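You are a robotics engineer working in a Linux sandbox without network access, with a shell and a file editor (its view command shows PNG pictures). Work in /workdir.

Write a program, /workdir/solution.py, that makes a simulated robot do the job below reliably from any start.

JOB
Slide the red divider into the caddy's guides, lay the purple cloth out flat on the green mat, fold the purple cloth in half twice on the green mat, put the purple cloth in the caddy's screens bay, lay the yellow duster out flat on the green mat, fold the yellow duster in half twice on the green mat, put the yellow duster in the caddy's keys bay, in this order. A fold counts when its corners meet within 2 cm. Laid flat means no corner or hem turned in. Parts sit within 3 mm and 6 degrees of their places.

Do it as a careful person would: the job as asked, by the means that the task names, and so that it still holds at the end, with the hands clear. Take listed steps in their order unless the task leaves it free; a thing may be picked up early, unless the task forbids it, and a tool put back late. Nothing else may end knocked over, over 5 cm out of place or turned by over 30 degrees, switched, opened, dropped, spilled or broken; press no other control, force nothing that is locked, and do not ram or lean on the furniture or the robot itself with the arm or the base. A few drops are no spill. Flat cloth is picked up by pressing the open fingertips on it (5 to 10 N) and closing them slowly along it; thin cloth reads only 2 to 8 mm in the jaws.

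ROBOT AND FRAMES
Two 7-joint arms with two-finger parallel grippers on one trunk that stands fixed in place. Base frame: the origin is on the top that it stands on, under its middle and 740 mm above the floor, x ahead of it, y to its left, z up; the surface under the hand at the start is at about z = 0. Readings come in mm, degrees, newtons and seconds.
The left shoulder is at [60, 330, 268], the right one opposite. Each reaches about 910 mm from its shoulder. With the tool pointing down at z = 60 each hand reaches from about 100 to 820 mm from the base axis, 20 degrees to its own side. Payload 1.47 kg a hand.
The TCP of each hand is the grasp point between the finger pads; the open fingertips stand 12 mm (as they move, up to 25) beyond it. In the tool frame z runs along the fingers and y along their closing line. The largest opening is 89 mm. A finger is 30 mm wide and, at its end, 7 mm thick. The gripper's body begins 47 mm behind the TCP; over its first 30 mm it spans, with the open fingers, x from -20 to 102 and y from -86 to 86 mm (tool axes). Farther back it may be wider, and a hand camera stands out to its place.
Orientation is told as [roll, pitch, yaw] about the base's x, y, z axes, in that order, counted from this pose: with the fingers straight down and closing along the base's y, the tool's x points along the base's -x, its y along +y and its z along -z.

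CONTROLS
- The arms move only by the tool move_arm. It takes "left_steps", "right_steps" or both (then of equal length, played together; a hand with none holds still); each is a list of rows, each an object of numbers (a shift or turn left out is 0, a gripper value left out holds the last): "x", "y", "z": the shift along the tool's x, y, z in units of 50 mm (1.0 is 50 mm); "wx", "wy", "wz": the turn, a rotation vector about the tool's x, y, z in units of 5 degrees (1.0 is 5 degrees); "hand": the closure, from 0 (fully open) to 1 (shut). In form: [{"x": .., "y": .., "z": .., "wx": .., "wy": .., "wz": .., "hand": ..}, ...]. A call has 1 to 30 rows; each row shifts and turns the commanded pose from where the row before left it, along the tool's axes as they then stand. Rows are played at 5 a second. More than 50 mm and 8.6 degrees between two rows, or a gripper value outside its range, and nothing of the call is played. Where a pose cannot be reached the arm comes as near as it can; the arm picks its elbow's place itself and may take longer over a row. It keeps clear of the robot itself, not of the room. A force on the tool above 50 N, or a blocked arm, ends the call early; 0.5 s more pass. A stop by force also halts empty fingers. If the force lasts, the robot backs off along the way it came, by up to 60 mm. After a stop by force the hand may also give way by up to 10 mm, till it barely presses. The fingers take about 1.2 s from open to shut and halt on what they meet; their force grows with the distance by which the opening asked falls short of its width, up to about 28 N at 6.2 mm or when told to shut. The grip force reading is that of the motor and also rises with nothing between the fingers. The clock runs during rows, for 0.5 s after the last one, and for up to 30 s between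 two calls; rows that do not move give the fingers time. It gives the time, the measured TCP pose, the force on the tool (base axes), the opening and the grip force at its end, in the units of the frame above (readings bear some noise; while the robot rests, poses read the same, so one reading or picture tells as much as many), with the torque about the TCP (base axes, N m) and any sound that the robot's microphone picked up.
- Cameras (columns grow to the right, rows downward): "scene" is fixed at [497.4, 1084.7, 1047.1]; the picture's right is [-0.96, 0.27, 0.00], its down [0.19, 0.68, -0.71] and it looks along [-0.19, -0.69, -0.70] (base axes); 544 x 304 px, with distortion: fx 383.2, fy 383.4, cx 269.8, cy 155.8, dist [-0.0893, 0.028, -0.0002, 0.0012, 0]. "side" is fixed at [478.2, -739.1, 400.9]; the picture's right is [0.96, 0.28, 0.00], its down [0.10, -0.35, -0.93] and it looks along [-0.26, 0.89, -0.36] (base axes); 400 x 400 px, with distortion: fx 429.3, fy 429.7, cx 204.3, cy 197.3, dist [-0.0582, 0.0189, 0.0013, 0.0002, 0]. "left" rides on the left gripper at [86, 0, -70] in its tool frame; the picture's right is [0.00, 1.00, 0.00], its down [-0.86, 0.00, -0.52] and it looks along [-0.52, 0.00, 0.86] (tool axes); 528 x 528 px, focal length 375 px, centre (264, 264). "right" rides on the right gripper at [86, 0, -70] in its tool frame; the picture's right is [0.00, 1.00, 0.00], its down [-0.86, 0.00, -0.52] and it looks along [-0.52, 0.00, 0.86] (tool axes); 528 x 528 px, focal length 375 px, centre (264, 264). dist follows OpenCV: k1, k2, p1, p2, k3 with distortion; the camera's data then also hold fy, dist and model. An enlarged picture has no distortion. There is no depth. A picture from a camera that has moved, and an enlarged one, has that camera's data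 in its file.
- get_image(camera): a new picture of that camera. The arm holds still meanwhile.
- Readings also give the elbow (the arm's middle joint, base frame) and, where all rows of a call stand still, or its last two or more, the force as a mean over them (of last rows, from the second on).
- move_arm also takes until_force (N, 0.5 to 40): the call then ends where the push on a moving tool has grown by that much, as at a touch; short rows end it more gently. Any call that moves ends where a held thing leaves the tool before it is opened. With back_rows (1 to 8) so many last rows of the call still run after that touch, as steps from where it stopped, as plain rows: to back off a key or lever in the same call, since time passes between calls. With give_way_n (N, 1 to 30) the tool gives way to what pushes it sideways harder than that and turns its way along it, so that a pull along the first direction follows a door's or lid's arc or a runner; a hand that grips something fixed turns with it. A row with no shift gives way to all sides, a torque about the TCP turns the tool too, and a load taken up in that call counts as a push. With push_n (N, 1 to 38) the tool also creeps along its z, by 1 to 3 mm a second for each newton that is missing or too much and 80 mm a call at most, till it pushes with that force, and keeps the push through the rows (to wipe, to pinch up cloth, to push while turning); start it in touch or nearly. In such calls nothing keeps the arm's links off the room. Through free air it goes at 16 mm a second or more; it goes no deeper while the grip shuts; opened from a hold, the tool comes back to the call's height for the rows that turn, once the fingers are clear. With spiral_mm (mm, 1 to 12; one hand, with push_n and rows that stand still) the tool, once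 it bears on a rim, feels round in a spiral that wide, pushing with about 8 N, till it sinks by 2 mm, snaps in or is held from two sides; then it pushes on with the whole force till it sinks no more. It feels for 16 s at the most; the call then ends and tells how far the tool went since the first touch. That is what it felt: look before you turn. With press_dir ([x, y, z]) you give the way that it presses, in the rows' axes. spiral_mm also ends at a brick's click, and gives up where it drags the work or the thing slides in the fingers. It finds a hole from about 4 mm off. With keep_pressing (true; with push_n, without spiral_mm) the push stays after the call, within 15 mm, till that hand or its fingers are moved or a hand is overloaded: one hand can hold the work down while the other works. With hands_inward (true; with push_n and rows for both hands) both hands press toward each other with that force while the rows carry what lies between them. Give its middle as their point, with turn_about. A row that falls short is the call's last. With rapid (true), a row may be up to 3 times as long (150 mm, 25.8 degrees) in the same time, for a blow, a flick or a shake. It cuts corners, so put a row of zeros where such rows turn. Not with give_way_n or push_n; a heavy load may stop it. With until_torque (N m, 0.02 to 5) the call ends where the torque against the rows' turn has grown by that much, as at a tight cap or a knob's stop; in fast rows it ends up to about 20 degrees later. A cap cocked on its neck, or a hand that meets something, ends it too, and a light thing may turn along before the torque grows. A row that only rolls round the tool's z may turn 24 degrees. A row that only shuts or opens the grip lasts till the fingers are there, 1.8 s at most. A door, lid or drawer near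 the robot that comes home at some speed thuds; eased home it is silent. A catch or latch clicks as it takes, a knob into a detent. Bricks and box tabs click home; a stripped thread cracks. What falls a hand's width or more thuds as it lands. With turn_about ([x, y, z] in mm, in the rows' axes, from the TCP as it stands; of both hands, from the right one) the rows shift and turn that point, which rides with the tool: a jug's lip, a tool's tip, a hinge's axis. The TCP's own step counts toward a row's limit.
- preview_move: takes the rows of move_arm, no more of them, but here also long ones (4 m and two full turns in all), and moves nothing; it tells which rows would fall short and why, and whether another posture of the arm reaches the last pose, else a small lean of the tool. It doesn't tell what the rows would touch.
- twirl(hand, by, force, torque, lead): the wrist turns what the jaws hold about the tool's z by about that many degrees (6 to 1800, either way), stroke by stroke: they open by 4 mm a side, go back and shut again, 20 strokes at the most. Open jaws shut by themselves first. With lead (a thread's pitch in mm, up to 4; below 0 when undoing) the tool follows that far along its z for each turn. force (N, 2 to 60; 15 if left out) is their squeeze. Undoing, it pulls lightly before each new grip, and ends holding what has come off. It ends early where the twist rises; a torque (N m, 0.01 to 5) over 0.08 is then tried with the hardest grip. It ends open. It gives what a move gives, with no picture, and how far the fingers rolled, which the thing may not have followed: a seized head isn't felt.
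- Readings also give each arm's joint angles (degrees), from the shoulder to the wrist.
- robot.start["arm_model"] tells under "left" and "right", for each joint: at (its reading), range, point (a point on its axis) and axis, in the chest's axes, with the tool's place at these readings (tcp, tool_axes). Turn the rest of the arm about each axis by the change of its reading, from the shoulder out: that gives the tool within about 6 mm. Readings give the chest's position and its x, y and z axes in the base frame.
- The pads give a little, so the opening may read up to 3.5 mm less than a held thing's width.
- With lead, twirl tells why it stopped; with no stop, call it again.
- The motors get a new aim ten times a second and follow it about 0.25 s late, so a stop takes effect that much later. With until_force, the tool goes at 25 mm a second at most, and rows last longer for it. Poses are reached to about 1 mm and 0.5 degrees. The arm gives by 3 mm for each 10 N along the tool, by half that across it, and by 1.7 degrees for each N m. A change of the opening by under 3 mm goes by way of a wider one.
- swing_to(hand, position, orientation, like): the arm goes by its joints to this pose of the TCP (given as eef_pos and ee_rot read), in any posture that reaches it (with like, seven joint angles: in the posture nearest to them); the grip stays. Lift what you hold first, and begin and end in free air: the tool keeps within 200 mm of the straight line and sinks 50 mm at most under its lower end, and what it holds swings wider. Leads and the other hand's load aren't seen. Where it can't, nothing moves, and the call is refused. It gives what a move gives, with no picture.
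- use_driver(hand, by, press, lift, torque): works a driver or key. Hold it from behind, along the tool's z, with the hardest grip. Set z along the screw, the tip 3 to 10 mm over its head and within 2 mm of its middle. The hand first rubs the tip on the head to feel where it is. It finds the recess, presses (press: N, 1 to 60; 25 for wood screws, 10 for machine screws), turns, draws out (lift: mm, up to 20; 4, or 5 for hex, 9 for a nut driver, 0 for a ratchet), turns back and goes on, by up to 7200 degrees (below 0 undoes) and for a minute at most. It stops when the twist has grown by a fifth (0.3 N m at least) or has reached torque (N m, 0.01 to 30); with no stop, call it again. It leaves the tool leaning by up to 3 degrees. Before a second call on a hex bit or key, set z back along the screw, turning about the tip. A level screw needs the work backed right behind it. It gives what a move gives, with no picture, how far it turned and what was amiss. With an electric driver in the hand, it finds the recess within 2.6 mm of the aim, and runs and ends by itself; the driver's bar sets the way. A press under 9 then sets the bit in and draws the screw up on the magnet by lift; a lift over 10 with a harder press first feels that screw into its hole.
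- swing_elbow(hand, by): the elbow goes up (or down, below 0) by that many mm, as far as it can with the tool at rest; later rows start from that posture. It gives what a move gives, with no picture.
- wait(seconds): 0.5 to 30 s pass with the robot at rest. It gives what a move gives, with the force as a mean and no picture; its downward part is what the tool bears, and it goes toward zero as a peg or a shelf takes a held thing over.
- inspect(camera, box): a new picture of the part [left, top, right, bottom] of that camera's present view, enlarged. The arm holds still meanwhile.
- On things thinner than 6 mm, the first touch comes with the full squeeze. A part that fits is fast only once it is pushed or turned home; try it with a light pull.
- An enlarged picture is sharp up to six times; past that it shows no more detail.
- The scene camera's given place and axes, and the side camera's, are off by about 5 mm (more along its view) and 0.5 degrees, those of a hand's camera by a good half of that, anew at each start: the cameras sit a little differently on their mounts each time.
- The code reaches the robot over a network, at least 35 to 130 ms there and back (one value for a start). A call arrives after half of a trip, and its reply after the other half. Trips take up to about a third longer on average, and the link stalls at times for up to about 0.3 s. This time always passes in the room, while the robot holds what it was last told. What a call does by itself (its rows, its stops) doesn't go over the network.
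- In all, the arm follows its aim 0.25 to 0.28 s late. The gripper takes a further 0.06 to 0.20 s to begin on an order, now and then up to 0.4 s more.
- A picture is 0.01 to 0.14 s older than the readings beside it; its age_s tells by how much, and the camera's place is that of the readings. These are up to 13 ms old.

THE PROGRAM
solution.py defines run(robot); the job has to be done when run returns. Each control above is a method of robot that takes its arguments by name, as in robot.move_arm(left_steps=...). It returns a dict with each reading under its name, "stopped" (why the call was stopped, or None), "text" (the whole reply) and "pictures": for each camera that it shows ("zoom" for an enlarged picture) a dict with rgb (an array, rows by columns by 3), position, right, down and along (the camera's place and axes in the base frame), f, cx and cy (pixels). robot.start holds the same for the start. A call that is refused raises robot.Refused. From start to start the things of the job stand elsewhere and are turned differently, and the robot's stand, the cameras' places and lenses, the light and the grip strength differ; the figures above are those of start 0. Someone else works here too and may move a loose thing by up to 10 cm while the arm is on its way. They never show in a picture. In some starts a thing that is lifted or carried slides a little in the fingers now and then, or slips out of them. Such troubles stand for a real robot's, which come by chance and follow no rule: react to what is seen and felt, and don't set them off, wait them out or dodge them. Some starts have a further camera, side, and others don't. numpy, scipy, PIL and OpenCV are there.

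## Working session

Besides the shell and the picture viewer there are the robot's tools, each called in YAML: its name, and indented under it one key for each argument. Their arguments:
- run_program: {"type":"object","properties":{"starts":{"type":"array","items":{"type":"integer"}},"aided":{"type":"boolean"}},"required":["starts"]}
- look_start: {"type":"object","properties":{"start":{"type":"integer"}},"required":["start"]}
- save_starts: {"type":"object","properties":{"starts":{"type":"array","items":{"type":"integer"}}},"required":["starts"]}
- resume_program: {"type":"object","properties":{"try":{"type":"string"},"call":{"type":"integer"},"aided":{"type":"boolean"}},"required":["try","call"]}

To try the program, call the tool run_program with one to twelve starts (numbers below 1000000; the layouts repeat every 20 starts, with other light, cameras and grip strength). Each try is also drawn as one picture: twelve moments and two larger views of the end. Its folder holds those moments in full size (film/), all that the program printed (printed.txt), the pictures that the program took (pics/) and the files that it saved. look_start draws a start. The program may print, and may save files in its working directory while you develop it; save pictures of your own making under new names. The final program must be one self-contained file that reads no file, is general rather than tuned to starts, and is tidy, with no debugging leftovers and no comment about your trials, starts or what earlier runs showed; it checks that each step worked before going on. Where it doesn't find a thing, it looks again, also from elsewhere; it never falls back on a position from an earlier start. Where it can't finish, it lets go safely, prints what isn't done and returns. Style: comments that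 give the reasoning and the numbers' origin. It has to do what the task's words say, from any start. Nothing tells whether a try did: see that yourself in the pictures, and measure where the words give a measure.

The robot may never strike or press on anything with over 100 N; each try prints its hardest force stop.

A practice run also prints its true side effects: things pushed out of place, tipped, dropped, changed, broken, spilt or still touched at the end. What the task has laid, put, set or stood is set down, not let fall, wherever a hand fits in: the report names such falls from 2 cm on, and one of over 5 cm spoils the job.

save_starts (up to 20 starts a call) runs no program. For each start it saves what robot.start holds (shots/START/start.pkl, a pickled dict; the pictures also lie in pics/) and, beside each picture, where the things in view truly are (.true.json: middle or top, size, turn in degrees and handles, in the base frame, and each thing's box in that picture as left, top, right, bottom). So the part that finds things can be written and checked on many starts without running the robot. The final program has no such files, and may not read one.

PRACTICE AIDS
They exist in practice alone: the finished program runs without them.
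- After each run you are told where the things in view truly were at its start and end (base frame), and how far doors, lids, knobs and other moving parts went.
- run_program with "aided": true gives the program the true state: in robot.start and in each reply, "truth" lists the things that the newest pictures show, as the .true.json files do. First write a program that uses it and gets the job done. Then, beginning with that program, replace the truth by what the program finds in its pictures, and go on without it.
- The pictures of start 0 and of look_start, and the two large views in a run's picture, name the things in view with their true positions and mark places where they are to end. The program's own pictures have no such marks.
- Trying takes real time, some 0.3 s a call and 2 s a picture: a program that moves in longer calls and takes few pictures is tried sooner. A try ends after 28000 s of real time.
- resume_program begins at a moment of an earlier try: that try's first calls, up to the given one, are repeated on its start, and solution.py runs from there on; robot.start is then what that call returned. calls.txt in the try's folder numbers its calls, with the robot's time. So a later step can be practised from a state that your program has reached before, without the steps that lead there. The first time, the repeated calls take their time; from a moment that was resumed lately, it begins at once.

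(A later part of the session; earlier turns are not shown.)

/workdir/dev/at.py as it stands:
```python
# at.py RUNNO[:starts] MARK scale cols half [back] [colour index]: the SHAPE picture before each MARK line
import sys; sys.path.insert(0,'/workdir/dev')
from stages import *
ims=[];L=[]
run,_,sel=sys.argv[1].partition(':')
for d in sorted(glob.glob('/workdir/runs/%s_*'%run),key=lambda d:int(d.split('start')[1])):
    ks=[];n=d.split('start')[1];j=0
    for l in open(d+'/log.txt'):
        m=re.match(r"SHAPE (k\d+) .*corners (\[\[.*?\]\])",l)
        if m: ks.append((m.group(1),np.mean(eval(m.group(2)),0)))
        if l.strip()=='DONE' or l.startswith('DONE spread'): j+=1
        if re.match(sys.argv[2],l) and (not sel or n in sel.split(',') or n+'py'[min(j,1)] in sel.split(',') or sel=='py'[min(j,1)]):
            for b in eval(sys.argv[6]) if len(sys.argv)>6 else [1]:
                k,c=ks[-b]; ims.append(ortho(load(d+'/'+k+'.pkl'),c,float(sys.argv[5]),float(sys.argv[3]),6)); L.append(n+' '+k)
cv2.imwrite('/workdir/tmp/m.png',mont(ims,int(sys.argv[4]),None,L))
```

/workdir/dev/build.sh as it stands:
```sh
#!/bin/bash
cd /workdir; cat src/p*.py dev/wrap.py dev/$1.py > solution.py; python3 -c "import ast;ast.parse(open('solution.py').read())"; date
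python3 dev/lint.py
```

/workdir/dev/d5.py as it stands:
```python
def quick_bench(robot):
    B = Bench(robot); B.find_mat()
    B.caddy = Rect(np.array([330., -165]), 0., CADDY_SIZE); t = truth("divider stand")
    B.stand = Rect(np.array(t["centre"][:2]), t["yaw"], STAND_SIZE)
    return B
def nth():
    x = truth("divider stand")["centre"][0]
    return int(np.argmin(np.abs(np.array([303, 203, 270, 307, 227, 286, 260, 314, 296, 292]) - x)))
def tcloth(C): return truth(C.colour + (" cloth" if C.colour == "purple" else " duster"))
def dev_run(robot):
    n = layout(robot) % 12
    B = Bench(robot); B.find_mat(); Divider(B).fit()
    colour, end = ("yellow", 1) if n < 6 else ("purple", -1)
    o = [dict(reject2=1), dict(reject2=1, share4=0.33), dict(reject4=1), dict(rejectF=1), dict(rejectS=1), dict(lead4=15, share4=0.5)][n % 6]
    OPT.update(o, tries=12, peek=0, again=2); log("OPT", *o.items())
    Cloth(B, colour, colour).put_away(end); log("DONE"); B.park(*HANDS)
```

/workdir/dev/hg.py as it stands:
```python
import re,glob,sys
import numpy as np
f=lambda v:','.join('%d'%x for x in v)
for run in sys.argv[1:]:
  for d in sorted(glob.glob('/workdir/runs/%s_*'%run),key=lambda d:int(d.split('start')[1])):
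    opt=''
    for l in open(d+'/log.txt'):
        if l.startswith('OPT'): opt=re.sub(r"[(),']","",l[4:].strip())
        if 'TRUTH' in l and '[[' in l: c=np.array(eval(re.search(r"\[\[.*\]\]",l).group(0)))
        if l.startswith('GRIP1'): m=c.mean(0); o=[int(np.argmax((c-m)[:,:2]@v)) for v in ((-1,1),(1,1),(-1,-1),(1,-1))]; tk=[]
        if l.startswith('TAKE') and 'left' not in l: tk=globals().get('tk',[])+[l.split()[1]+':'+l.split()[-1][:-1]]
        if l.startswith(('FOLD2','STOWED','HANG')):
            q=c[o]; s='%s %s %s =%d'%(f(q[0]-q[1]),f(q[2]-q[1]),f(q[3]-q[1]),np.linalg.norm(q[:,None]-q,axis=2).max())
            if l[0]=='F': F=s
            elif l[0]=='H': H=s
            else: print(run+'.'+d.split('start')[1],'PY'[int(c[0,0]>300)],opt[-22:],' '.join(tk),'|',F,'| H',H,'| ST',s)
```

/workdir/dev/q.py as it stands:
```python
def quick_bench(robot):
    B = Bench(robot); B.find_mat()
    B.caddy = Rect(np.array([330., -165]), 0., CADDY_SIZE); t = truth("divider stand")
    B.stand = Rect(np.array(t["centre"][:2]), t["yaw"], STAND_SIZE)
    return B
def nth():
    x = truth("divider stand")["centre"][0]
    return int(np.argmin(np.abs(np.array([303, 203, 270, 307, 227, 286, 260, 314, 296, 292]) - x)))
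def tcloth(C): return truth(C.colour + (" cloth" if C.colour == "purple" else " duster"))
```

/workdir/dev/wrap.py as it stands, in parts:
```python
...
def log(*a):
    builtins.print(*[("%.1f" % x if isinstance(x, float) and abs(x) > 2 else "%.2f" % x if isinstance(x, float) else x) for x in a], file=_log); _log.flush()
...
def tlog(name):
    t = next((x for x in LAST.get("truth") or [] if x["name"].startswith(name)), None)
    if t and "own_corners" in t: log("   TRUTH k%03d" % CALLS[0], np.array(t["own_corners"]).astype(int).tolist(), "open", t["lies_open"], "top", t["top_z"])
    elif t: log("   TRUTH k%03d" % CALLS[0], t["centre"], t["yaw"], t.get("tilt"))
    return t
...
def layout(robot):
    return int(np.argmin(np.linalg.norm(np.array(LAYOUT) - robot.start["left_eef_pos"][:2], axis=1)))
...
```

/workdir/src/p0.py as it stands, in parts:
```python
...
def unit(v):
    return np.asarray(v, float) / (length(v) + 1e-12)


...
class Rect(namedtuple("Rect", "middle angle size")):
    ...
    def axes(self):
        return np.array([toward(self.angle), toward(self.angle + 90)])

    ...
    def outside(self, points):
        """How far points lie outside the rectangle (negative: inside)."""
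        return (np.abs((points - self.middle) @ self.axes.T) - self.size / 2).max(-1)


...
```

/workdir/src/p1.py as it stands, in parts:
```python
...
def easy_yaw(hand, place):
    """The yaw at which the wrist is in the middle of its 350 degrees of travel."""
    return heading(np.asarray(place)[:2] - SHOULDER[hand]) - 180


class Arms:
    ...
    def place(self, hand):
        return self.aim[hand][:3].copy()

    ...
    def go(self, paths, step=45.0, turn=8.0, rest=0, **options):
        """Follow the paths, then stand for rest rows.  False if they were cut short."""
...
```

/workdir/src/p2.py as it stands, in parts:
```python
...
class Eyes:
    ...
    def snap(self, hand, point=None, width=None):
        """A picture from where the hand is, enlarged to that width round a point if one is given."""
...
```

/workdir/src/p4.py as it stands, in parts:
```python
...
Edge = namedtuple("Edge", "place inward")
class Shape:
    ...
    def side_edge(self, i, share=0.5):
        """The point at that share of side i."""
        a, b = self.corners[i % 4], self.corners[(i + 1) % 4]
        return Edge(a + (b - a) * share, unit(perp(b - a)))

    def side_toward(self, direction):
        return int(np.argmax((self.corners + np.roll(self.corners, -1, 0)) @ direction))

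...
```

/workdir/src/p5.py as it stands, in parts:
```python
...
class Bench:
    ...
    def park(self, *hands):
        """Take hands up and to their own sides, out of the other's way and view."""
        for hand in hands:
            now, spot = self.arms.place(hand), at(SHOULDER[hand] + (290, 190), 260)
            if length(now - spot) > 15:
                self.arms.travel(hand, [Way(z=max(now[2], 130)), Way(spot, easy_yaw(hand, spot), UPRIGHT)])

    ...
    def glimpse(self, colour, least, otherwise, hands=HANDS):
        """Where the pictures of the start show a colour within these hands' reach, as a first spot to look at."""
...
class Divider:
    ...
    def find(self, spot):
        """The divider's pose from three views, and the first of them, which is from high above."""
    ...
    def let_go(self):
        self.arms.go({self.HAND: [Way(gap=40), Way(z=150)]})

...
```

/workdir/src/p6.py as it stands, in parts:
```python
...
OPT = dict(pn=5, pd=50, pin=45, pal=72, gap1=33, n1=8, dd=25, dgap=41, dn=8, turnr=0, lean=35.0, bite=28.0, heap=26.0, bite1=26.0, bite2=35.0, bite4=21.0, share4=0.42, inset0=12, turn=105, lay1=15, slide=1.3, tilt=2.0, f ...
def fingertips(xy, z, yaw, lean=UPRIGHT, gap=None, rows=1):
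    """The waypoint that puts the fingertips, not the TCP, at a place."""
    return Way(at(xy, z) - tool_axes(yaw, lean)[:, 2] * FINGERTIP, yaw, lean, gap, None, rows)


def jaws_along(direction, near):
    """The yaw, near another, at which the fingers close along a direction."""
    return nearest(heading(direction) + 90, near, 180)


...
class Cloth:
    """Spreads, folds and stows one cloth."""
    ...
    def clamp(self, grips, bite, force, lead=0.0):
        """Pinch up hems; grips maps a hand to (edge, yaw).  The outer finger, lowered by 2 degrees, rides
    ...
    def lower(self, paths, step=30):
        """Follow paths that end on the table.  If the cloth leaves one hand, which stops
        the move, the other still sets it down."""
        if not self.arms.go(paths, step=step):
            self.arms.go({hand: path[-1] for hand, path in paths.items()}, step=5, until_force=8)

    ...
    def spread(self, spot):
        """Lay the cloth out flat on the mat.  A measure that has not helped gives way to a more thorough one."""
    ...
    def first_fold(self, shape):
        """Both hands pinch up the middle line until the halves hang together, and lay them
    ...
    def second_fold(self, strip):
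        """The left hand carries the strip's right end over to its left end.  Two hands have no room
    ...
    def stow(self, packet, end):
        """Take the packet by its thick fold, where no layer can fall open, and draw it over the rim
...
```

View /workdir/tmp/m.png

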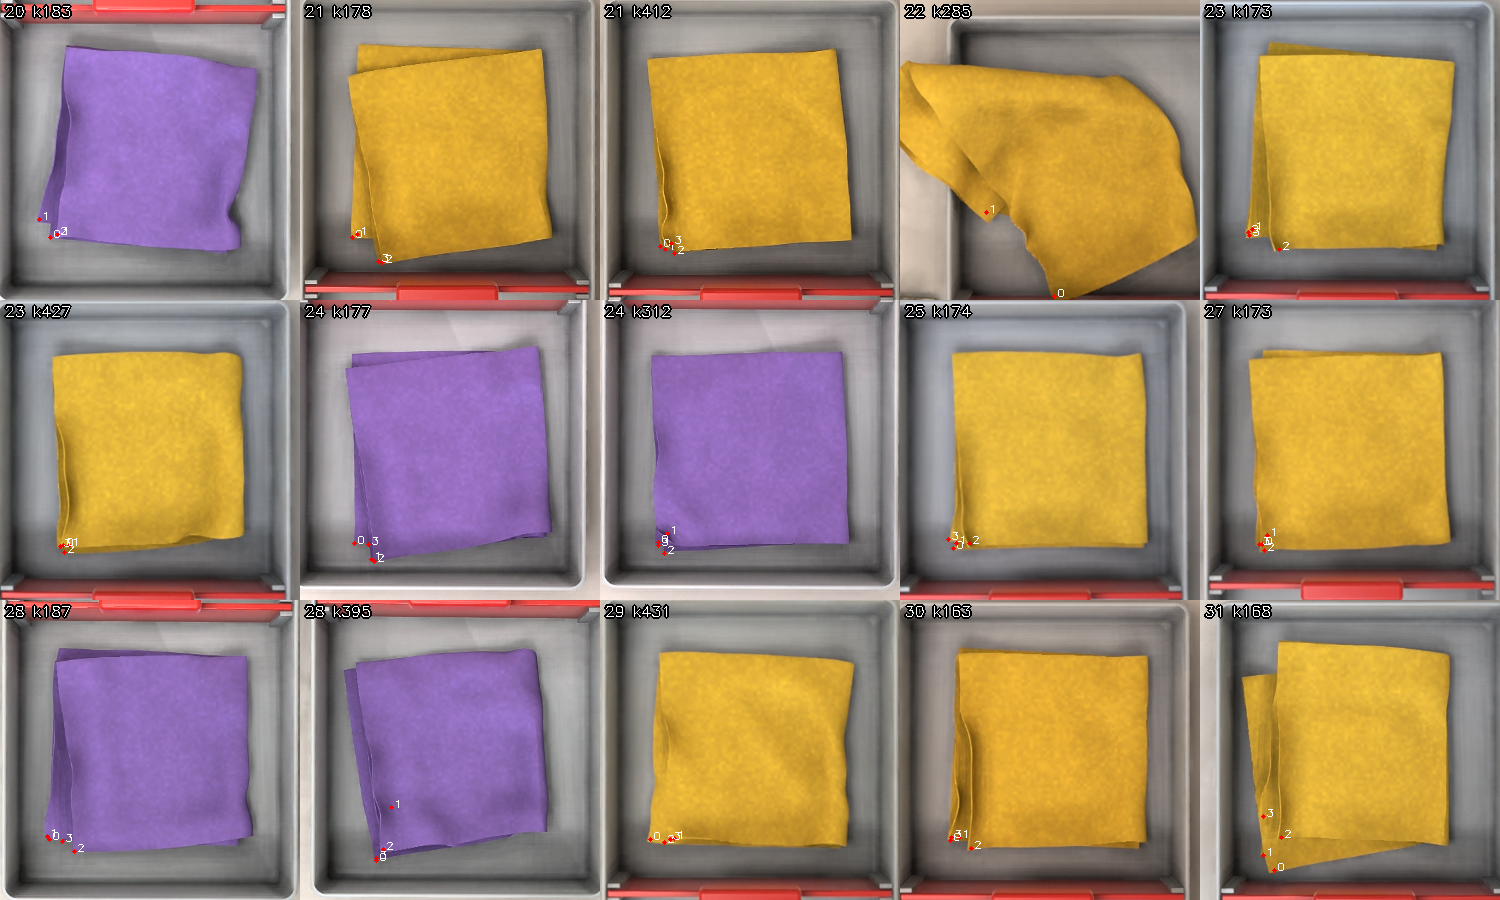

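```bash
cd /workdir && cat > dev/b12.py <<'EOF'
def dstow(self, packet, end):
    arms, bench = self.arms, self.bench
    hand = "right"; bench.park("left")
    c = packet.side_edge(packet.side_toward(-self.left), 1.0).place
    edge = Edge(c, unit(packet.middle - c))
    yaw = jaws_along(edge.inward, easy_yaw(hand, packet.middle))
    self.clamp({hand: (edge, yaw)}, OPT["bite4"], 10, OPT["lead4"])
    start = arms.place(hand)[:2]
    arms.go({hand: [fingertips(start + edge.inward * s, z, yaw) for s, z in ((14, 70), (50, 130), (80, 220))]}, step=20)
    bay = bench.bay(end); way = unit(bay.axes[0] - bay.axes[1]); yaw = jaws_along(way, yaw)
    arms.go({hand: fingertips(bay.middle - way * 140, 220, yaw)}, step=30, rest=4)
    self.eyes.snap(hand); tlog(self.colour); log("HANG")
    self.lower({hand: [fingertips(bay.middle + way * s * 1.4, 14 + (z - 14) * 1.3, yaw) for s, z in self.STOWING]}, 12)
    self.let_go(hand)
    packet = self.find(bay.middle, 4)
    log("STOWED", bay.outside(packet.outline).max())
def dev_run(robot):
    n = layout(robot) % 12
    B = quick_bench(robot); B.track_caddy = lambda: B.eyes.snap("right")
    colour, end = ("yellow", 1) if n < 6 else ("purple", -1)
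    v = [(21, 20, .42), (23, 24, .42), (21, 20, .33), (19, 22, .5), (23, 20, .5), (34, 6, 1),  (21, 20, .42), (23, 24, .42), (21, 20, .33), (19, 22, .5), (23, 20, .5), (26, 6, 1)][n]
    OPT.update(dict(zip(("bite4", "lead4", "share4"), v)), tries=6, peek=0, past=12); log("OPT", *v)
    C = Cloth(B, colour, colour)
    packet = C.second_fold(C.first_fold(C.spread(B.glimpse(colour, 4000, C.home))))
    dstow(C, packet, 1) if v[2] == 1 else C.stow(packet, end)
    log("DONE")
EOF
cat dev/q.py dev/b12.py > dev/d5.py; dev/build.sh d5 | head -1
```

```text
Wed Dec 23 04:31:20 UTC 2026Exception ignored on flushing sys.stdout:
BrokenPipeError: [Errno 32] Broken pipe
```

run_program:
  starts: [0,1,2,3,4,5,6,7,8,9,10,11]
  aided: true

```text
start 0: the program ran to its end; ended at 321 s after 132 calls; force stops 0; side effects: none; picture: runs/070_start0/film.png
truly, at the start (base frame, mm): red divider middle [303.0, -27.0, 34.0], turned -1.0 degrees; purple cloth middle [249.0, 497.0, 20.0], its own corners [[263.0, 506.0, 1.0], [242.0, 410.0, 1.0], [243.0, 420.0, 2.0], [193.0, 580.0, 1.0]], 21% lying open; green mat top [320.0, 190.0, 2.0], turned 90.0 degrees; caddy's screens bay top [240.0, -165.0, 4.0], turned -90.0 degrees; yellow duster middle [456.0, 494.0, 20.0], its own corners [[497.0, 484.0, 1.0], [463.0, 382.0, 1.0], [393.0, 466.0, 38.0], [493.0, 584.0, 1.0]], 28% lying open; caddy's keys bay top [420.0, -165.0, 4.0], turned -90.0 degrees; divider stand middle [303.0, -27.0, 11.0], turned -1.0 degrees; cleaning caddy middle [330.0, -165.0, 23.0], turned -90.0 degrees
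truly, at the end (base frame, mm): red divider middle [303.0, -27.0, 34.0], turned -1.0 degrees; purple cloth middle [249.0, 497.0, 20.0], its own corners [[263.0, 506.0, 1.0], [242.0, 410.0, 1.0], [243.0, 420.0, 2.0], [193.0, 580.0, 1.0]], 21% lying open; green mat top [320.0, 190.0, 2.0], turned 90.0 degrees; caddy's screens bay top [240.0, -165.0, 4.0], turned -90.0 degrees; yellow duster middle [411.0, -165.0, 8.0], its own corners [[346.0, -103.0, 7.0], [353.0, -115.0, 5.0], [348.0, -114.0, 8.0], [346.0, -103.0, 9.0]], 26% lying open; caddy's keys bay top [420.0, -165.0, 4.0], turned -90.0 degrees; cleaning caddy middle [330.0, -165.0, 23.0], turned -90.0 degrees; divider stand middle [303.0, -27.0, 11.0], turned -1.0 degrees; lead plug middle [260.0, -408.0, 7.0], turned 0.0 degrees; lead plug middle [296.0, -428.0, 7.0], turned 0.0 degrees; lead plug middle [188.0, -398.0, 7.0], turned 0.0 degrees

start 1: the program ran to its end; ended at 416 s after 166 calls; force stops 0; side effects: none; picture: runs/070_start1/film.png
truly, at the start (base frame, mm): red divider middle [203.0, -25.0, 34.0], turned -8.0 degrees; purple cloth middle [248.0, 497.0, 20.0], its own corners [[263.0, 506.0, 1.0], [242.0, 410.0, 1.0], [242.0, 420.0, 2.0], [193.0, 580.0, 1.0]], 21% lying open; green mat top [320.0, 190.0, 2.0], turned 90.0 degrees; caddy's screens bay top [240.0, -165.0, 4.0], turned -90.0 degrees; yellow duster middle [456.0, 494.0, 20.0], its own corners [[497.0, 484.0, 1.0], [463.0, 382.0, 1.0], [393.0, 466.0, 38.0], [493.0, 584.0, 1.0]], 28% lying open; caddy's keys bay top [420.0, -165.0, 4.0], turned -90.0 degrees; divider stand middle [203.0, -25.0, 11.0], turned -8.0 degrees; cleaning caddy middle [330.0, -165.0, 23.0], turned -90.0 degrees
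truly, at the end (base frame, mm): red divider middle [203.0, -25.0, 34.0], turned -8.0 degrees; purple cloth middle [248.0, 497.0, 20.0], its own corners [[263.0, 506.0, 1.0], [242.0, 410.0, 1.0], [242.0, 420.0, 2.0], [193.0, 580.0, 1.0]], 21% lying open; green mat top [320.0, 190.0, 2.0], turned 90.0 degrees; caddy's screens bay top [240.0, -165.0, 4.0], turned -90.0 degrees; yellow duster middle [345.0, 134.0, 6.0], its own corners [[470.0, 260.0, 8.0], [225.0, 249.0, 3.0], [232.0, 6.0, 11.0], [444.0, 10.0, 1.0]], 90% lying open; caddy's keys bay top [420.0, -165.0, 4.0], turned -90.0 degrees; divider stand middle [203.0, -25.0, 11.0], turned -8.0 degrees; cleaning caddy middle [330.0, -165.0, 23.0], turned -90.0 degrees; lead plug middle [260.0, -408.0, 7.0], turned 0.0 degrees; lead plug middle [296.0, -428.0, 7.0], turned 0.0 degrees; lead plug middle [188.0, -398.0, 7.0], turned 0.0 degrees

start 2: the program ran to its end; ended at 326 s after 132 calls; force stops 0; side effects: none; picture: runs/070_start2/film.png
truly, at the start (base frame, mm): red divider middle [270.0, -32.0, 34.0], turned -4.0 degrees; purple cloth middle [249.0, 497.0, 20.0], its own corners [[263.0, 506.0, 1.0], [242.0, 410.0, 1.0], [243.0, 420.0, 2.0], [193.0, 580.0, 1.0]], 21% lying open; green mat top [320.0, 190.0, 2.0], turned 90.0 degrees; caddy's screens bay top [240.0, -165.0, 4.0], turned -90.0 degrees; yellow duster middle [456.0, 494.0, 20.0], its own corners [[497.0, 484.0, 1.0], [463.0, 382.0, 1.0], [393.0, 466.0, 38.0], [493.0, 584.0, 1.0]], 28% lying open; caddy's keys bay top [420.0, -165.0, 4.0], turned -90.0 degrees; divider stand middle [270.0, -32.0, 11.0], turned -4.0 degrees; cleaning caddy middle [330.0, -165.0, 23.0], turned -90.0 degrees
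truly, at the end (base frame, mm): red divider middle [270.0, -32.0, 34.0], turned -4.0 degrees; purple cloth middle [249.0, 497.0, 20.0], its own corners [[263.0, 506.0, 1.0], [242.0, 410.0, 1.0], [243.0, 420.0, 2.0], [193.0, 580.0, 1.0]], 21% lying open; green mat top [320.0, 190.0, 2.0], turned 90.0 degrees; caddy's screens bay top [240.0, -165.0, 4.0], turned -90.0 degrees; yellow duster middle [410.0, -159.0, 7.0], its own corners [[349.0, -101.0, 9.0], [352.0, -107.0, 5.0], [343.0, -117.0, 21.0], [344.0, -106.0, 17.0]], 26% lying open; caddy's keys bay top [420.0, -165.0, 4.0], turned -90.0 degrees; cleaning caddy middle [330.0, -165.0, 23.0], turned -90.0 degrees; divider stand middle [270.0, -32.0, 11.0], turned -4.0 degrees; lead plug middle [260.0, -408.0, 7.0], turned 0.0 degrees; lead plug middle [296.0, -428.0, 7.0], turned 0.0 degrees; lead plug middle [188.0, -398.0, 7.0], turned 0.0 degrees

start 3: the program ran to its end; ended at 340 s after 138 calls; force stops 0; side effects: none; picture: runs/070_start3/film.png
truly, at the start (base frame, mm): red divider middle [307.0, -29.0, 34.0], turned 1.0 degrees; purple cloth middle [248.0, 497.0, 20.0], its own corners [[263.0, 506.0, 1.0], [242.0, 410.0, 1.0], [242.0, 420.0, 2.0], [193.0, 580.0, 1.0]], 21% lying open; green mat top [320.0, 190.0, 2.0], turned 90.0 degrees; caddy's screens bay top [240.0, -165.0, 4.0], turned -90.0 degrees; yellow duster middle [456.0, 494.0, 20.0], its own corners [[497.0, 484.0, 1.0], [463.0, 382.0, 1.0], [393.0, 466.0, 38.0], [493.0, 584.0, 1.0]], 28% lying open; caddy's keys bay top [420.0, -165.0, 4.0], turned -90.0 degrees; divider stand middle [307.0, -29.0, 11.0], turned 1.0 degrees; cleaning caddy middle [330.0, -165.0, 23.0], turned -90.0 degrees
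truly, at the end (base frame, mm): red divider middle [307.0, -29.0, 34.0], turned 1.0 degrees; purple cloth middle [248.0, 497.0, 20.0], its own corners [[263.0, 506.0, 1.0], [242.0, 410.0, 1.0], [242.0, 420.0, 2.0], [193.0, 580.0, 1.0]], 21% lying open; green mat top [320.0, 190.0, 2.0], turned 90.0 degrees; caddy's screens bay top [240.0, -165.0, 4.0], turned -90.0 degrees; yellow duster middle [418.0, -171.0, 10.0], its own corners [[360.0, -111.0, 8.0], [409.0, -172.0, 6.0], [348.0, -121.0, 19.0], [349.0, -114.0, 6.0]], 25% lying open; caddy's keys bay top [420.0, -165.0, 4.0], turned -90.0 degrees; cleaning caddy middle [330.0, -165.0, 23.0], turned -90.0 degrees; divider stand middle [307.0, -29.0, 11.0], turned 1.0 degrees; lead plug middle [260.0, -408.0, 7.0], turned 0.0 degrees; lead plug middle [296.0, -428.0, 7.0], turned 0.0 degrees; lead plug middle [188.0, -398.0, 7.0], turned 0.0 degrees

start 4: the program ran to its end; ended at 319 s after 135 calls; force stops 0; side effects: none; picture: runs/070_start4/film.png
truly, at the start (base frame, mm): red divider middle [227.0, -31.0, 34.0], turned 3.0 degrees; purple cloth middle [249.0, 497.0, 20.0], its own corners [[263.0, 506.0, 1.0], [242.0, 410.0, 1.0], [243.0, 420.0, 2.0], [193.0, 580.0, 1.0]], 21% lying open; green mat top [320.0, 190.0, 2.0], turned 90.0 degrees; caddy's screens bay top [240.0, -165.0, 4.0], turned -90.0 degrees; yellow duster middle [456.0, 494.0, 20.0], its own corners [[497.0, 484.0, 1.0], [463.0, 382.0, 1.0], [393.0, 466.0, 38.0], [493.0, 584.0, 1.0]], 28% lying open; caddy's keys bay top [420.0, -165.0, 4.0], turned -90.0 degrees; divider stand middle [227.0, -31.0, 11.0], turned 3.0 degrees; cleaning caddy middle [330.0, -165.0, 23.0], turned -90.0 degrees
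truly, at the end (base frame, mm): red divider middle [227.0, -31.0, 34.0], turned 3.0 degrees; purple cloth middle [249.0, 497.0, 20.0], its own corners [[263.0, 506.0, 1.0], [242.0, 410.0, 1.0], [243.0, 420.0, 2.0], [193.0, 580.0, 1.0]], 21% lying open; green mat top [320.0, 190.0, 2.0], turned 90.0 degrees; caddy's screens bay top [240.0, -165.0, 4.0], turned -90.0 degrees; yellow duster middle [414.0, -173.0, 8.0], its own corners [[350.0, -112.0, 7.0], [354.0, -126.0, 5.0], [357.0, -109.0, 14.0], [356.0, -108.0, 7.0]], 25% lying open; caddy's keys bay top [420.0, -165.0, 4.0], turned -90.0 degrees; cleaning caddy middle [330.0, -165.0, 23.0], turned -90.0 degrees; divider stand middle [227.0, -31.0, 11.0], turned 3.0 degrees; lead plug middle [260.0, -408.0, 7.0], turned 0.0 degrees; lead plug middle [296.0, -428.0, 7.0], turned 0.0 degrees

start 5: the program ran to its end; ended at 331 s after 136 calls; force stops 0; side effects: none; picture: runs/070_start5/film.png
truly, at the start (base frame, mm): red divider middle [286.0, -30.0, 34.0], turned -1.0 degrees; purple cloth middle [248.0, 497.0, 20.0], its own corners [[263.0, 506.0, 1.0], [242.0, 410.0, 1.0], [242.0, 420.0, 2.0], [193.0, 580.0, 1.0]], 21% lying open; green mat top [320.0, 190.0, 2.0], turned 90.0 degrees; caddy's screens bay top [240.0, -165.0, 4.0], turned -90.0 degrees; yellow duster middle [456.0, 494.0, 20.0], its own corners [[497.0, 484.0, 1.0], [463.0, 382.0, 1.0], [393.0, 466.0, 38.0], [493.0, 584.0, 1.0]], 28% lying open; caddy's keys bay top [420.0, -165.0, 4.0], turned -90.0 degrees; divider stand middle [286.0, -30.0, 11.0], turned -1.0 degrees; cleaning caddy middle [330.0, -165.0, 23.0], turned -90.0 degrees
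truly, at the end (base frame, mm): red divider middle [286.0, -30.0, 34.0], turned -1.0 degrees; purple cloth middle [248.0, 497.0, 20.0], its own corners [[263.0, 506.0, 1.0], [242.0, 410.0, 1.0], [242.0, 420.0, 2.0], [193.0, 580.0, 1.0]], 21% lying open; green mat top [320.0, 190.0, 2.0], turned 90.0 degrees; caddy's screens bay top [240.0, -165.0, 4.0], turned -90.0 degrees; yellow duster middle [409.0, -182.0, 8.0], its own corners [[338.0, -132.0, 8.0], [357.0, -163.0, 5.0], [335.0, -142.0, 19.0], [338.0, -130.0, 8.0]], 26% lying open; caddy's keys bay top [420.0, -165.0, 4.0], turned -90.0 degrees; cleaning caddy middle [330.0, -165.0, 23.0], turned -90.0 degrees; divider stand middle [286.0, -30.0, 11.0], turned -1.0 degrees; lead plug middle [260.0, -408.0, 7.0], turned 0.0 degrees; lead plug middle [296.0, -428.0, 7.0], turned 0.0 degrees

start 6: the program ran to its end; ended at 325 s after 125 calls; force stops 0; side effects: none; picture: runs/070_start6/film.png
truly, at the start (base frame, mm): red divider middle [260.0, -25.0, 34.0], turned -7.0 degrees; purple cloth middle [249.0, 497.0, 20.0], its own corners [[263.0, 506.0, 1.0], [242.0, 410.0, 1.0], [243.0, 420.0, 2.0], [193.0, 580.0, 1.0]], 21% lying open; green mat top [320.0, 190.0, 2.0], turned 90.0 degrees; caddy's screens bay top [240.0, -165.0, 4.0], turned -90.0 degrees; yellow duster middle [456.0, 494.0, 20.0], its own corners [[497.0, 484.0, 1.0], [463.0, 382.0, 1.0], [393.0, 466.0, 38.0], [493.0, 584.0, 1.0]], 28% lying open; caddy's keys bay top [420.0, -165.0, 4.0], turned -90.0 degrees; divider stand middle [260.0, -25.0, 11.0], turned -7.0 degrees; cleaning caddy middle [330.0, -165.0, 23.0], turned -90.0 degrees
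truly, at the end (base frame, mm): red divider middle [260.0, -25.0, 34.0], turned -7.0 degrees; purple cloth middle [240.0, -169.0, 10.0], its own corners [[173.0, -107.0, 5.0], [213.0, -107.0, 6.0], [197.0, -110.0, 9.0], [183.0, -107.0, 5.0]], 26% lying open; green mat top [320.0, 190.0, 2.0], turned 90.0 degrees; caddy's screens bay top [240.0, -165.0, 4.0], turned -90.0 degrees; yellow duster middle [456.0, 494.0, 20.0], its own corners [[497.0, 484.0, 1.0], [463.0, 382.0, 1.0], [393.0, 466.0, 38.0], [493.0, 584.0, 1.0]], 28% lying open; caddy's keys bay top [420.0, -165.0, 4.0], turned -90.0 degrees; cleaning caddy middle [330.0, -165.0, 23.0], turned -90.0 degrees; divider stand middle [260.0, -25.0, 11.0], turned -7.0 degrees; lead plug middle [188.0, -398.0, 7.0], turned 0.0 degrees; lead plug middle [260.0, -408.0, 7.0], turned 0.0 degrees; lead plug middle [224.0, -448.0, 7.0], turned 0.0 degrees; lead plug middle [296.0, -428.0, 7.0], turned 0.0 degrees; lead plug middle [152.0, -458.0, 7.0], turned 0.0 degrees

start 7: the program ran to its end; ended at 360 s after 153 calls; force stops 0; side effects: none; picture: runs/070_start7/film.png
truly, at the start (base frame, mm): red divider middle [314.0, -27.0, 34.0], turned -2.0 degrees; purple cloth middle [248.0, 497.0, 20.0], its own corners [[263.0, 506.0, 1.0], [242.0, 410.0, 1.0], [242.0, 420.0, 2.0], [193.0, 580.0, 1.0]], 21% lying open; green mat top [320.0, 190.0, 2.0], turned 90.0 degrees; caddy's screens bay top [240.0, -165.0, 4.0], turned -90.0 degrees; yellow duster middle [456.0, 494.0, 20.0], its own corners [[497.0, 484.0, 1.0], [463.0, 382.0, 1.0], [393.0, 466.0, 38.0], [493.0, 584.0, 1.0]], 28% lying open; caddy's keys bay top [420.0, -165.0, 4.0], turned -90.0 degrees; divider stand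 middle [314.0, -27.0, 11.0], turned -2.0 degrees; cleaning caddy middle [330.0, -165.0, 23.0], turned -90.0 degrees
truly, at the end (base frame, mm): red divider middle [314.0, -27.0, 34.0], turned -2.0 degrees; purple cloth middle [235.0, -164.0, 8.0], its own corners [[170.0, -99.0, 5.0], [190.0, -98.0, 7.0], [187.0, -102.0, 8.0], [171.0, -103.0, 5.0]], 27% lying open; green mat top [320.0, 190.0, 2.0], turned 90.0 degrees; caddy's screens bay top [240.0, -165.0, 4.0], turned -90.0 degrees; yellow duster middle [456.0, 494.0, 20.0], its own corners [[497.0, 484.0, 1.0], [463.0, 382.0, 1.0], [393.0, 466.0, 38.0], [493.0, 584.0, 1.0]], 28% lying open; caddy's keys bay top [420.0, -165.0, 4.0], turned -90.0 degrees; cleaning caddy middle [330.0, -165.0, 23.0], turned -90.0 degrees; divider stand middle [314.0, -27.0, 11.0], turned -2.0 degrees; lead plug middle [188.0, -398.0, 7.0], turned 0.0 degrees; lead plug middle [260.0, -408.0, 7.0], turned 0.0 degrees; lead plug middle [224.0, -448.0, 7.0], turned 0.0 degrees; lead plug middle [296.0, -428.0, 7.0], turned 0.0 degrees; lead plug middle [152.0, -458.0, 7.0], turned 0.0 degrees

start 8: the program ran to its end; ended at 306 s after 124 calls; force stops 0; side effects: none; picture: runs/070_start8/film.png
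truly, at the start (base frame, mm): red divider middle [296.0, -26.0, 34.0], turned -5.0 degrees; purple cloth middle [249.0, 497.0, 20.0], its own corners [[263.0, 506.0, 1.0], [242.0, 410.0, 1.0], [243.0, 420.0, 2.0], [193.0, 580.0, 1.0]], 21% lying open; green mat top [320.0, 190.0, 2.0], turned 90.0 degrees; caddy's screens bay top [240.0, -165.0, 4.0], turned -90.0 degrees; yellow duster middle [456.0, 494.0, 20.0], its own corners [[497.0, 484.0, 1.0], [463.0, 382.0, 1.0], [393.0, 466.0, 38.0], [493.0, 584.0, 1.0]], 28% lying open; caddy's keys bay top [420.0, -165.0, 4.0], turned -90.0 degrees; divider stand middle [296.0, -26.0, 11.0], turned -5.0 degrees; cleaning caddy middle [330.0, -165.0, 23.0], turned -90.0 degrees
truly, at the end (base frame, mm): red divider middle [296.0, -26.0, 34.0], turned -5.0 degrees; purple cloth middle [233.0, -161.0, 8.0], its own corners [[172.0, -103.0, 6.0], [165.0, -103.0, 9.0], [165.0, -104.0, 14.0], [176.0, -107.0, 5.0]], 26% lying open; green mat top [320.0, 190.0, 2.0], turned 90.0 degrees; caddy's screens bay top [240.0, -165.0, 4.0], turned -90.0 degrees; yellow duster middle [456.0, 494.0, 20.0], its own corners [[497.0, 484.0, 1.0], [463.0, 382.0, 1.0], [393.0, 466.0, 38.0], [493.0, 584.0, 1.0]], 28% lying open; caddy's keys bay top [420.0, -165.0, 4.0], turned -90.0 degrees; cleaning caddy middle [330.0, -165.0, 23.0], turned -90.0 degrees; divider stand middle [296.0, -26.0, 11.0], turned -5.0 degrees; lead plug middle [188.0, -398.0, 7.0], turned 0.0 degrees; lead plug middle [260.0, -408.0, 7.0], turned 0.0 degrees; lead plug middle [224.0, -448.0, 7.0], turned 0.0 degrees; lead plug middle [296.0, -428.0, 7.0], turned 0.0 degrees; lead plug middle [152.0, -458.0, 7.0], turned 0.0 degrees

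start 9: the program ran to its end; ended at 306 s after 125 calls; force stops 1, the hardest at 50 N; side effects: none; picture: runs/070_start9/film.png
truly, at the start (base frame, mm): red divider middle [292.0, -31.0, 34.0], turned 5.0 degrees; purple cloth middle [249.0, 497.0, 20.0], its own corners [[263.0, 506.0, 1.0], [242.0, 410.0, 1.0], [243.0, 420.0, 2.0], [193.0, 580.0, 1.0]], 21% lying open; green mat top [320.0, 190.0, 2.0], turned 90.0 degrees; caddy's screens bay top [240.0, -165.0, 4.0], turned -90.0 degrees; yellow duster middle [456.0, 494.0, 20.0], its own corners [[497.0, 484.0, 1.0], [463.0, 382.0, 1.0], [393.0, 466.0, 38.0], [493.0, 584.0, 1.0]], 28% lying open; caddy's keys bay top [420.0, -165.0, 4.0], turned -90.0 degrees; divider stand middle [292.0, -31.0, 11.0], turned 5.0 degrees; cleaning caddy middle [330.0, -165.0, 23.0], turned -90.0 degrees
truly, at the end (base frame, mm): red divider middle [292.0, -31.0, 34.0], turned 5.0 degrees; purple cloth middle [237.0, -158.0, 7.0], its own corners [[180.0, -94.0, 5.0], [176.0, -95.0, 8.0], [176.0, -97.0, 13.0], [178.0, -102.0, 5.0]], 26% lying open; green mat top [320.0, 190.0, 2.0], turned 90.0 degrees; caddy's screens bay top [240.0, -165.0, 4.0], turned -90.0 degrees; yellow duster middle [456.0, 494.0, 20.0], its own corners [[497.0, 484.0, 1.0], [463.0, 382.0, 1.0], [393.0, 466.0, 38.0], [493.0, 584.0, 1.0]], 28% lying open; caddy's keys bay top [420.0, -165.0, 4.0], turned -90.0 degrees; cleaning caddy middle [330.0, -165.0, 23.0], turned -90.0 degrees; divider stand middle [292.0, -31.0, 11.0], turned 5.0 degrees; lead plug middle [188.0, -398.0, 7.0], turned 0.0 degrees; lead plug middle [260.0, -408.0, 7.0], turned 0.0 degrees; lead plug middle [224.0, -448.0, 7.0], turned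 0.0 degrees; lead plug middle [296.0, -428.0, 7.0], turned 0.0 degrees; lead plug middle [152.0, -458.0, 7.0], turned 0.0 degrees

start 10: the program ran to its end; ended at 302 s after 117 calls; force stops 0; side effects: none; picture: runs/070_start10/film.png
truly, at the start (base frame, mm): red divider middle [285.0, -29.0, 34.0], turned -6.0 degrees; purple cloth middle [248.0, 497.0, 20.0], its own corners [[263.0, 506.0, 1.0], [242.0, 410.0, 1.0], [242.0, 420.0, 2.0], [193.0, 580.0, 1.0]], 21% lying open; green mat top [320.0, 190.0, 2.0], turned 90.0 degrees; caddy's screens bay top [240.0, -165.0, 4.0], turned -90.0 degrees; yellow duster middle [456.0, 494.0, 20.0], its own corners [[497.0, 484.0, 1.0], [463.0, 382.0, 1.0], [393.0, 466.0, 38.0], [493.0, 584.0, 1.0]], 28% lying open; caddy's keys bay top [420.0, -165.0, 4.0], turned -90.0 degrees; divider stand middle [285.0, -29.0, 11.0], turned -6.0 degrees; cleaning caddy middle [330.0, -165.0, 23.0], turned -90.0 degrees
truly, at the end (base frame, mm): red divider middle [285.0, -29.0, 34.0], turned -6.0 degrees; purple cloth middle [243.0, -170.0, 10.0], its own corners [[186.0, -103.0, 5.0], [183.0, -103.0, 8.0], [167.0, -128.0, 13.0], [234.0, -125.0, 5.0]], 27% lying open; green mat top [320.0, 190.0, 2.0], turned 90.0 degrees; caddy's screens bay top [240.0, -165.0, 4.0], turned -90.0 degrees; yellow duster middle [456.0, 494.0, 20.0], its own corners [[497.0, 484.0, 1.0], [463.0, 382.0, 1.0], [393.0, 466.0, 38.0], [493.0, 584.0, 1.0]], 28% lying open; caddy's keys bay top [420.0, -165.0, 4.0], turned -90.0 degrees; cleaning caddy middle [330.0, -165.0, 23.0], turned -90.0 degrees; divider stand middle [285.0, -29.0, 11.0], turned -6.0 degrees; lead plug middle [188.0, -398.0, 7.0], turned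 0.0 degrees; lead plug middle [260.0, -408.0, 7.0], turned 0.0 degrees; lead plug middle [224.0, -448.0, 7.0], turned 0.0 degrees; lead plug middle [296.0, -428.0, 7.0], turned 0.0 degrees; lead plug middle [152.0, -458.0, 7.0], turned 0.0 degrees

start 11: the program ran to its end; ended at 314 s after 123 calls; force stops 0; side effects: none; picture: runs/070_start11/film.png
truly, at the start (base frame, mm): red divider middle [230.0, -26.0, 34.0], turned -6.0 degrees; purple cloth middle [249.0, 497.0, 20.0], its own corners [[263.0, 506.0, 1.0], [242.0, 410.0, 1.0], [243.0, 420.0, 2.0], [193.0, 580.0, 1.0]], 21% lying open; green mat top [320.0, 190.0, 2.0], turned 90.0 degrees; caddy's screens bay top [240.0, -165.0, 4.0], turned -90.0 degrees; yellow duster middle [456.0, 494.0, 20.0], its own corners [[497.0, 484.0, 1.0], [463.0, 382.0, 1.0], [393.0, 466.0, 38.0], [493.0, 584.0, 1.0]], 28% lying open; divider stand middle [230.0, -26.0, 11.0], turned -6.0 degrees; cleaning caddy middle [330.0, -165.0, 23.0], turned -90.0 degrees
truly, at the end (base frame, mm): red divider middle [230.0, -26.0, 34.0], turned -6.0 degrees; purple cloth middle [408.0, -170.0, 8.0], its own corners [[342.0, -109.0, 5.0], [344.0, -110.0, 12.0], [339.0, -129.0, 25.0], [359.0, -149.0, 5.0]], 27% lying open; green mat top [320.0, 190.0, 2.0], turned 90.0 degrees; caddy's screens bay top [240.0, -165.0, 4.0], turned -90.0 degrees; yellow duster middle [456.0, 494.0, 20.0], its own corners [[497.0, 484.0, 1.0], [463.0, 382.0, 1.0], [393.0, 466.0, 38.0], [493.0, 584.0, 1.0]], 28% lying open; caddy's keys bay top [420.0, -165.0, 4.0], turned -90.0 degrees; cleaning caddy middle [330.0, -165.0, 23.0], turned -90.0 degrees; divider stand middle [230.0, -26.0, 11.0], turned -6.0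 degrees; lead plug middle [260.0, -408.0, 7.0], turned 0.0 degrees; lead plug middle [296.0, -428.0, 7.0], turned 0.0 degrees; lead plug middle [188.0, -398.0, 7.0], turned 0.0 degrees
```

```bash
cd /workdir && python3 dev/sum.py 070; python3 dev/hg.py 070; python3 dev/at.py 070 "STOWED" 1.25 6 100; cat dev/rs.py; cat dev/t.sh; nproc
```

```text
0 21 20 0.42 D !#36 S331 part S206 S214 tug i FLAT S217 F1:24 over 6.0 6.0 miss14,6 lack18 i i i F2:34 m17 (23) ST:14 m17 out-15 | T769
1 23 24 0.42 D !#40 S319 D S220 S215 D S302 part S185 S177 S216 i i i i i tug EXC T946
2 21 20 0.33 D S330 part S200 S211 tug i FLAT S211 F1:18 over 4.0 2.00 miss3,3 lack16 i i i F2:15 m10 (35) ST:20 m15 out-11 | T814
3 19 22 0.50 D S320 part S205 S223 tug i FLAT S216 F1:18 over 2.00 4.0 miss3,5 lack13 i i i F2:16 m12 (69) ST:83 m33 out-17 | T848
4 23 20 0.50 D S329 part S201 S217 tug i i FLAT S206 F1:10 over 2.00 0.00 miss4,3 lack19 i i i F2:14 m10 (41) ST:19 m16 out-16 | T782
5 34 6 1 D S328 part S198 S214 tug i i FLAT S211 F1:13 over 4.0 2.00 miss2,3 lack12 i i i F2:10 m12 (30) ST:38 | T697
6 21 20 0.42 D S335 part S214 S226 tug FLAT S209 F1:2 over 1.00 2.00 miss3,2 lack18 i i i F2:32 m12 (46) ST:40 m28 out-15 | T730
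7 23 24 0.42 D S335 part !#67 S216 S231 tug FLAT S207 F1:6 over 2.00 0.00 miss5,3 i F1:20 over 3.0 0.00 miss5,4 lack15 i i i F2:11 m13 (28) ST:20 m28 out-18 | T780
8 21 20 0.33 D S335 part S217 S228 tug FLAT S210 F1:5 over 4.0 4.0 miss10,2 lack20 i i i F2:17 m12 (31) ST:14 m15 out-13 | T684
9 19 22 0.50 D S335 part S217 S231 tug FLAT S208 F1:2 over 1.00 4.0 miss3,3 lack12 i i i F2:8 m9 !#116 (31) ST:9 m11 out-19 | T756
10 23 20 0.50 D S335 part S213 S235 FLAT S208 F1:4 over 2.00 5.0 miss3,1 lack19 i i i F2:10 m10 (78) ST:67 m40 out-13 | T666
11 26 6 1 D S335 part S225 S236 FLAT S212 F1:6 over 2.00 3.0 miss2,1 lack19 i i i F2:12 m8 (33) ST:43 | T809
070.0 Y 21 20 0.42 21:3.9 | 1,15,3 4,15,3 30,17,2 =34 | H -10,16,-14 -8,17,-14 -10,16,0 =23 | ST -7,12,2 -7,12,4 -5,1,3 =14
070.2 Y 21 20 0.33 21:5.2 | 1,7,2 -1,7,11 -4,-2,14 =15 | H -4,24,-15 -10,28,-11 -18,31,-1 =35 | ST -3,6,4 -8,1,12 -9,-10,16 =20
070.3 Y 19 22 0.50 19:2.6 | 0,4,4 0,6,9 -3,-5,15 =16 | H -19,47,5 -33,44,13 -37,55,21 =69 | ST -49,61,2 -60,58,0 -61,51,13 =83
070.4 Y 23 20 0.50 23:3.6 | 0,5,2 5,12,5 7,9,9 =14 | H -7,22,-12 -1,35,-13 0,41,-9 =41 | ST -4,14,2 2,18,2 3,17,9 =19
070.5 Y 34 6 1 34:3.9 | 1,5,4 3,9,4 4,1,10 =10 | H 3,21,-17 7,24,-17 -6,25,-7 =30 | ST -19,31,3 -19,33,3 -22,21,14 =38
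070.6 P 21 20 0.42 21:3.2 | 1,2,0 32,2,2 3,-1,1 =32 | H -6,34,-1 24,35,2 -5,42,19 =46 | ST -10,0,0 30,0,1 14,-3,4 =40
070.7 P 23 24 0.42 23:3.6 | -3,4,0 1,7,1 -3,-4,1 =11 | H 2,1,-2 22,18,-2 12,22,8 =28 | ST -1,4,0 19,5,2 16,1,3 =20
070.8 P 21 20 0.33 21:4.4 | -1,6,0 7,16,4 5,13,8 =17 | H -5,1,-3 -13,22,-4 -21,23,2 =31 | ST -4,4,1 -11,4,4 -11,3,9 =14
070.9 P 19 22 0.50 19:4.0 | -2,1,1 0,4,3 0,0,8 =8 | H 3,6,-5 -12,24,-4 -16,27,3 =31 | ST 2,8,0 -2,7,3 -2,5,8 =9
070.10 P 23 20 0.50 23:2.5 | 2,7,0 3,7,3 2,4,10 =10 | H 1,18,-7 -29,40,-4 -52,48,33 =78 | ST -48,22,0 -51,22,3 -67,-3,8 =67
070.11 Y 26 6 1 26:4.0 | 1,8,0 5,11,3 3,7,9 =12 | H 19,13,-9 15,29,-9 4,24,0 =33 | ST -17,40,0 -15,39,7 -20,20,20 =43
def setup(robot):
    B = resumed(robot, 0, 0); B.track_caddy = lambda: B.eyes.snap("right")
    t = {t["name"]: t for t in robot.start["truth"]}
    colour = "yellow" if "yellow duster" in t and t["yellow duster"]["centre"][1] < 380 else "purple"
    return B, B.arms, Cloth(B, colour, colour), 1 if colour == "yellow" else -1
def order(C):
    return [0, 1, 3, 2] if C.colour == "yellow" else [0, 3, 1, 2]
def report(C, mark):
    q = np.array(truth(C.colour + (" cloth" if C.colour == "purple" else " duster"))["own_corners"])[order(C)]
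    f = lambda v: ','.join('%d' % x for x in v)
    log("RES", mark, f(q[0] - q[1]), f(q[2] - q[1]), f(q[3] - q[1]), "=%d" % np.linalg.norm(q[:, None] - q, axis=2).max())
def watch_clamp(robot, bite, force, tilt, lead, share):
    B, A, C, end = setup(robot); h = "right"
    p = C.find(np.array([365., 230]), 4); report(C, "F2"); B.park("left")
    e = p.side_edge(p.side_toward(-C.left), share); yaw = nearest(jaws_along(e.inward, 0), easy_yaw(h, e.place))
    c = p.side_edge(p.side_toward(-C.left), 0).place + e.inward * bite * 0.7
    pic = lambda z=8: (B.eyes.snap(h, at(c, z), 70), log("PIC k%03d" % CALLS[0], A.gap(h)))
    out = -e.inward
    C.stroke({h: (e.place + e.inward * bite, out, yaw, tilt, [bite + 8])}, []); pic()
    start = A.place(h)[:2] - out * lead
    A.go({h: Way(rows=8)}, push_n=force); pic()
    gaps = np.linspace(bite + 8, 0, int((bite + 8) / 4) + 1)[1:]
    for g in gaps:
        A.go({h: Way(start + out * (g - bite - 8) / 2, gap=g)}, push_n=force if g > bite / 2 else 6); pic()
    s = A.place(h)[:2]
    A.go({h: Way(A.place(h) + at(2 * e.inward, 12), gap=0)}, step=7, rest=1); pic(20)
    A.go({h: fingertips(s + e.inward * 10, 50, yaw)}, step=20); pic(55)
    A.go({h: [fingertips(s + e.inward * d, z, yaw) for d, z in ((40, 95), (60, 170))]}, step=20); pic(175); report(C, "hang")
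def try_stow(robot, bite=23, lead=2, lean=0, at_gap=14, adv=0, share=0.5, force=10, pics=1):
    B, A, C, end = setup(robot); h = "right"
    p = C.find(np.array([365., 230]), 4); report(C, "F2")
    def take(grips, *_):
        _, yaw = grips[h]; e = p.side_edge(p.side_toward(-C.left), share); out = -e.inward
        pic = lambda: pics and (B.eyes.snap(h, at(e.place + e.inward * 10 - toward(yaw) * 45, 8), 90), log("PIC k%03d" % CALLS[0], A.gap(h)))
        if lean:
            C.stroke({h: (e.place + e.inward * bite, out, yaw, 2, (bite + 8, at_gap))}, [force], lead); pic()
            tip = A.place(h)[:2] + out * at_gap / 2
            def pose(a, g, d=0, up=0, **k):
                s, c = np.sin(np.radians(a)), np.cos(np.radians(a))
                return fingertips(tip - out * (g / 2 * c + d), MAT_TOP + 1 + (7 + g / 2) * s + up, yaw, out * a, **k)
            A.go({h: [pose(a, at_gap, adv * a / lean) for a in np.linspace(0, lean, 8)[1:]]}, rest=1); pic()
            A.go({h: pose(lean, 3, adv, gap=0, rows=2)}, rest=4); pic()
        else:
            C.stroke({h: (e.place + e.inward * bite, out, yaw, 2, (bite + 8, bite / 2, 0))}, [force, 6], lead); pic()
        A.go({h: Way(A.place(h) + at(2 * e.inward, 12), gap=0)}, step=7, rest=1)
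        log("RES grip", A.gap(h))
        return True
    C.take = take
    C.stow(p, end); report(C, "ST"); log("PIC k%03d" % CALLS[0])
#!/bin/bash
# t.sh RUN lib 'call'
cd /workdir; (cat dev/$2.py; echo "def dev_run(robot): $3") > dev/d4.py; dev/mkres.sh $1 d4 | head -1
2
```

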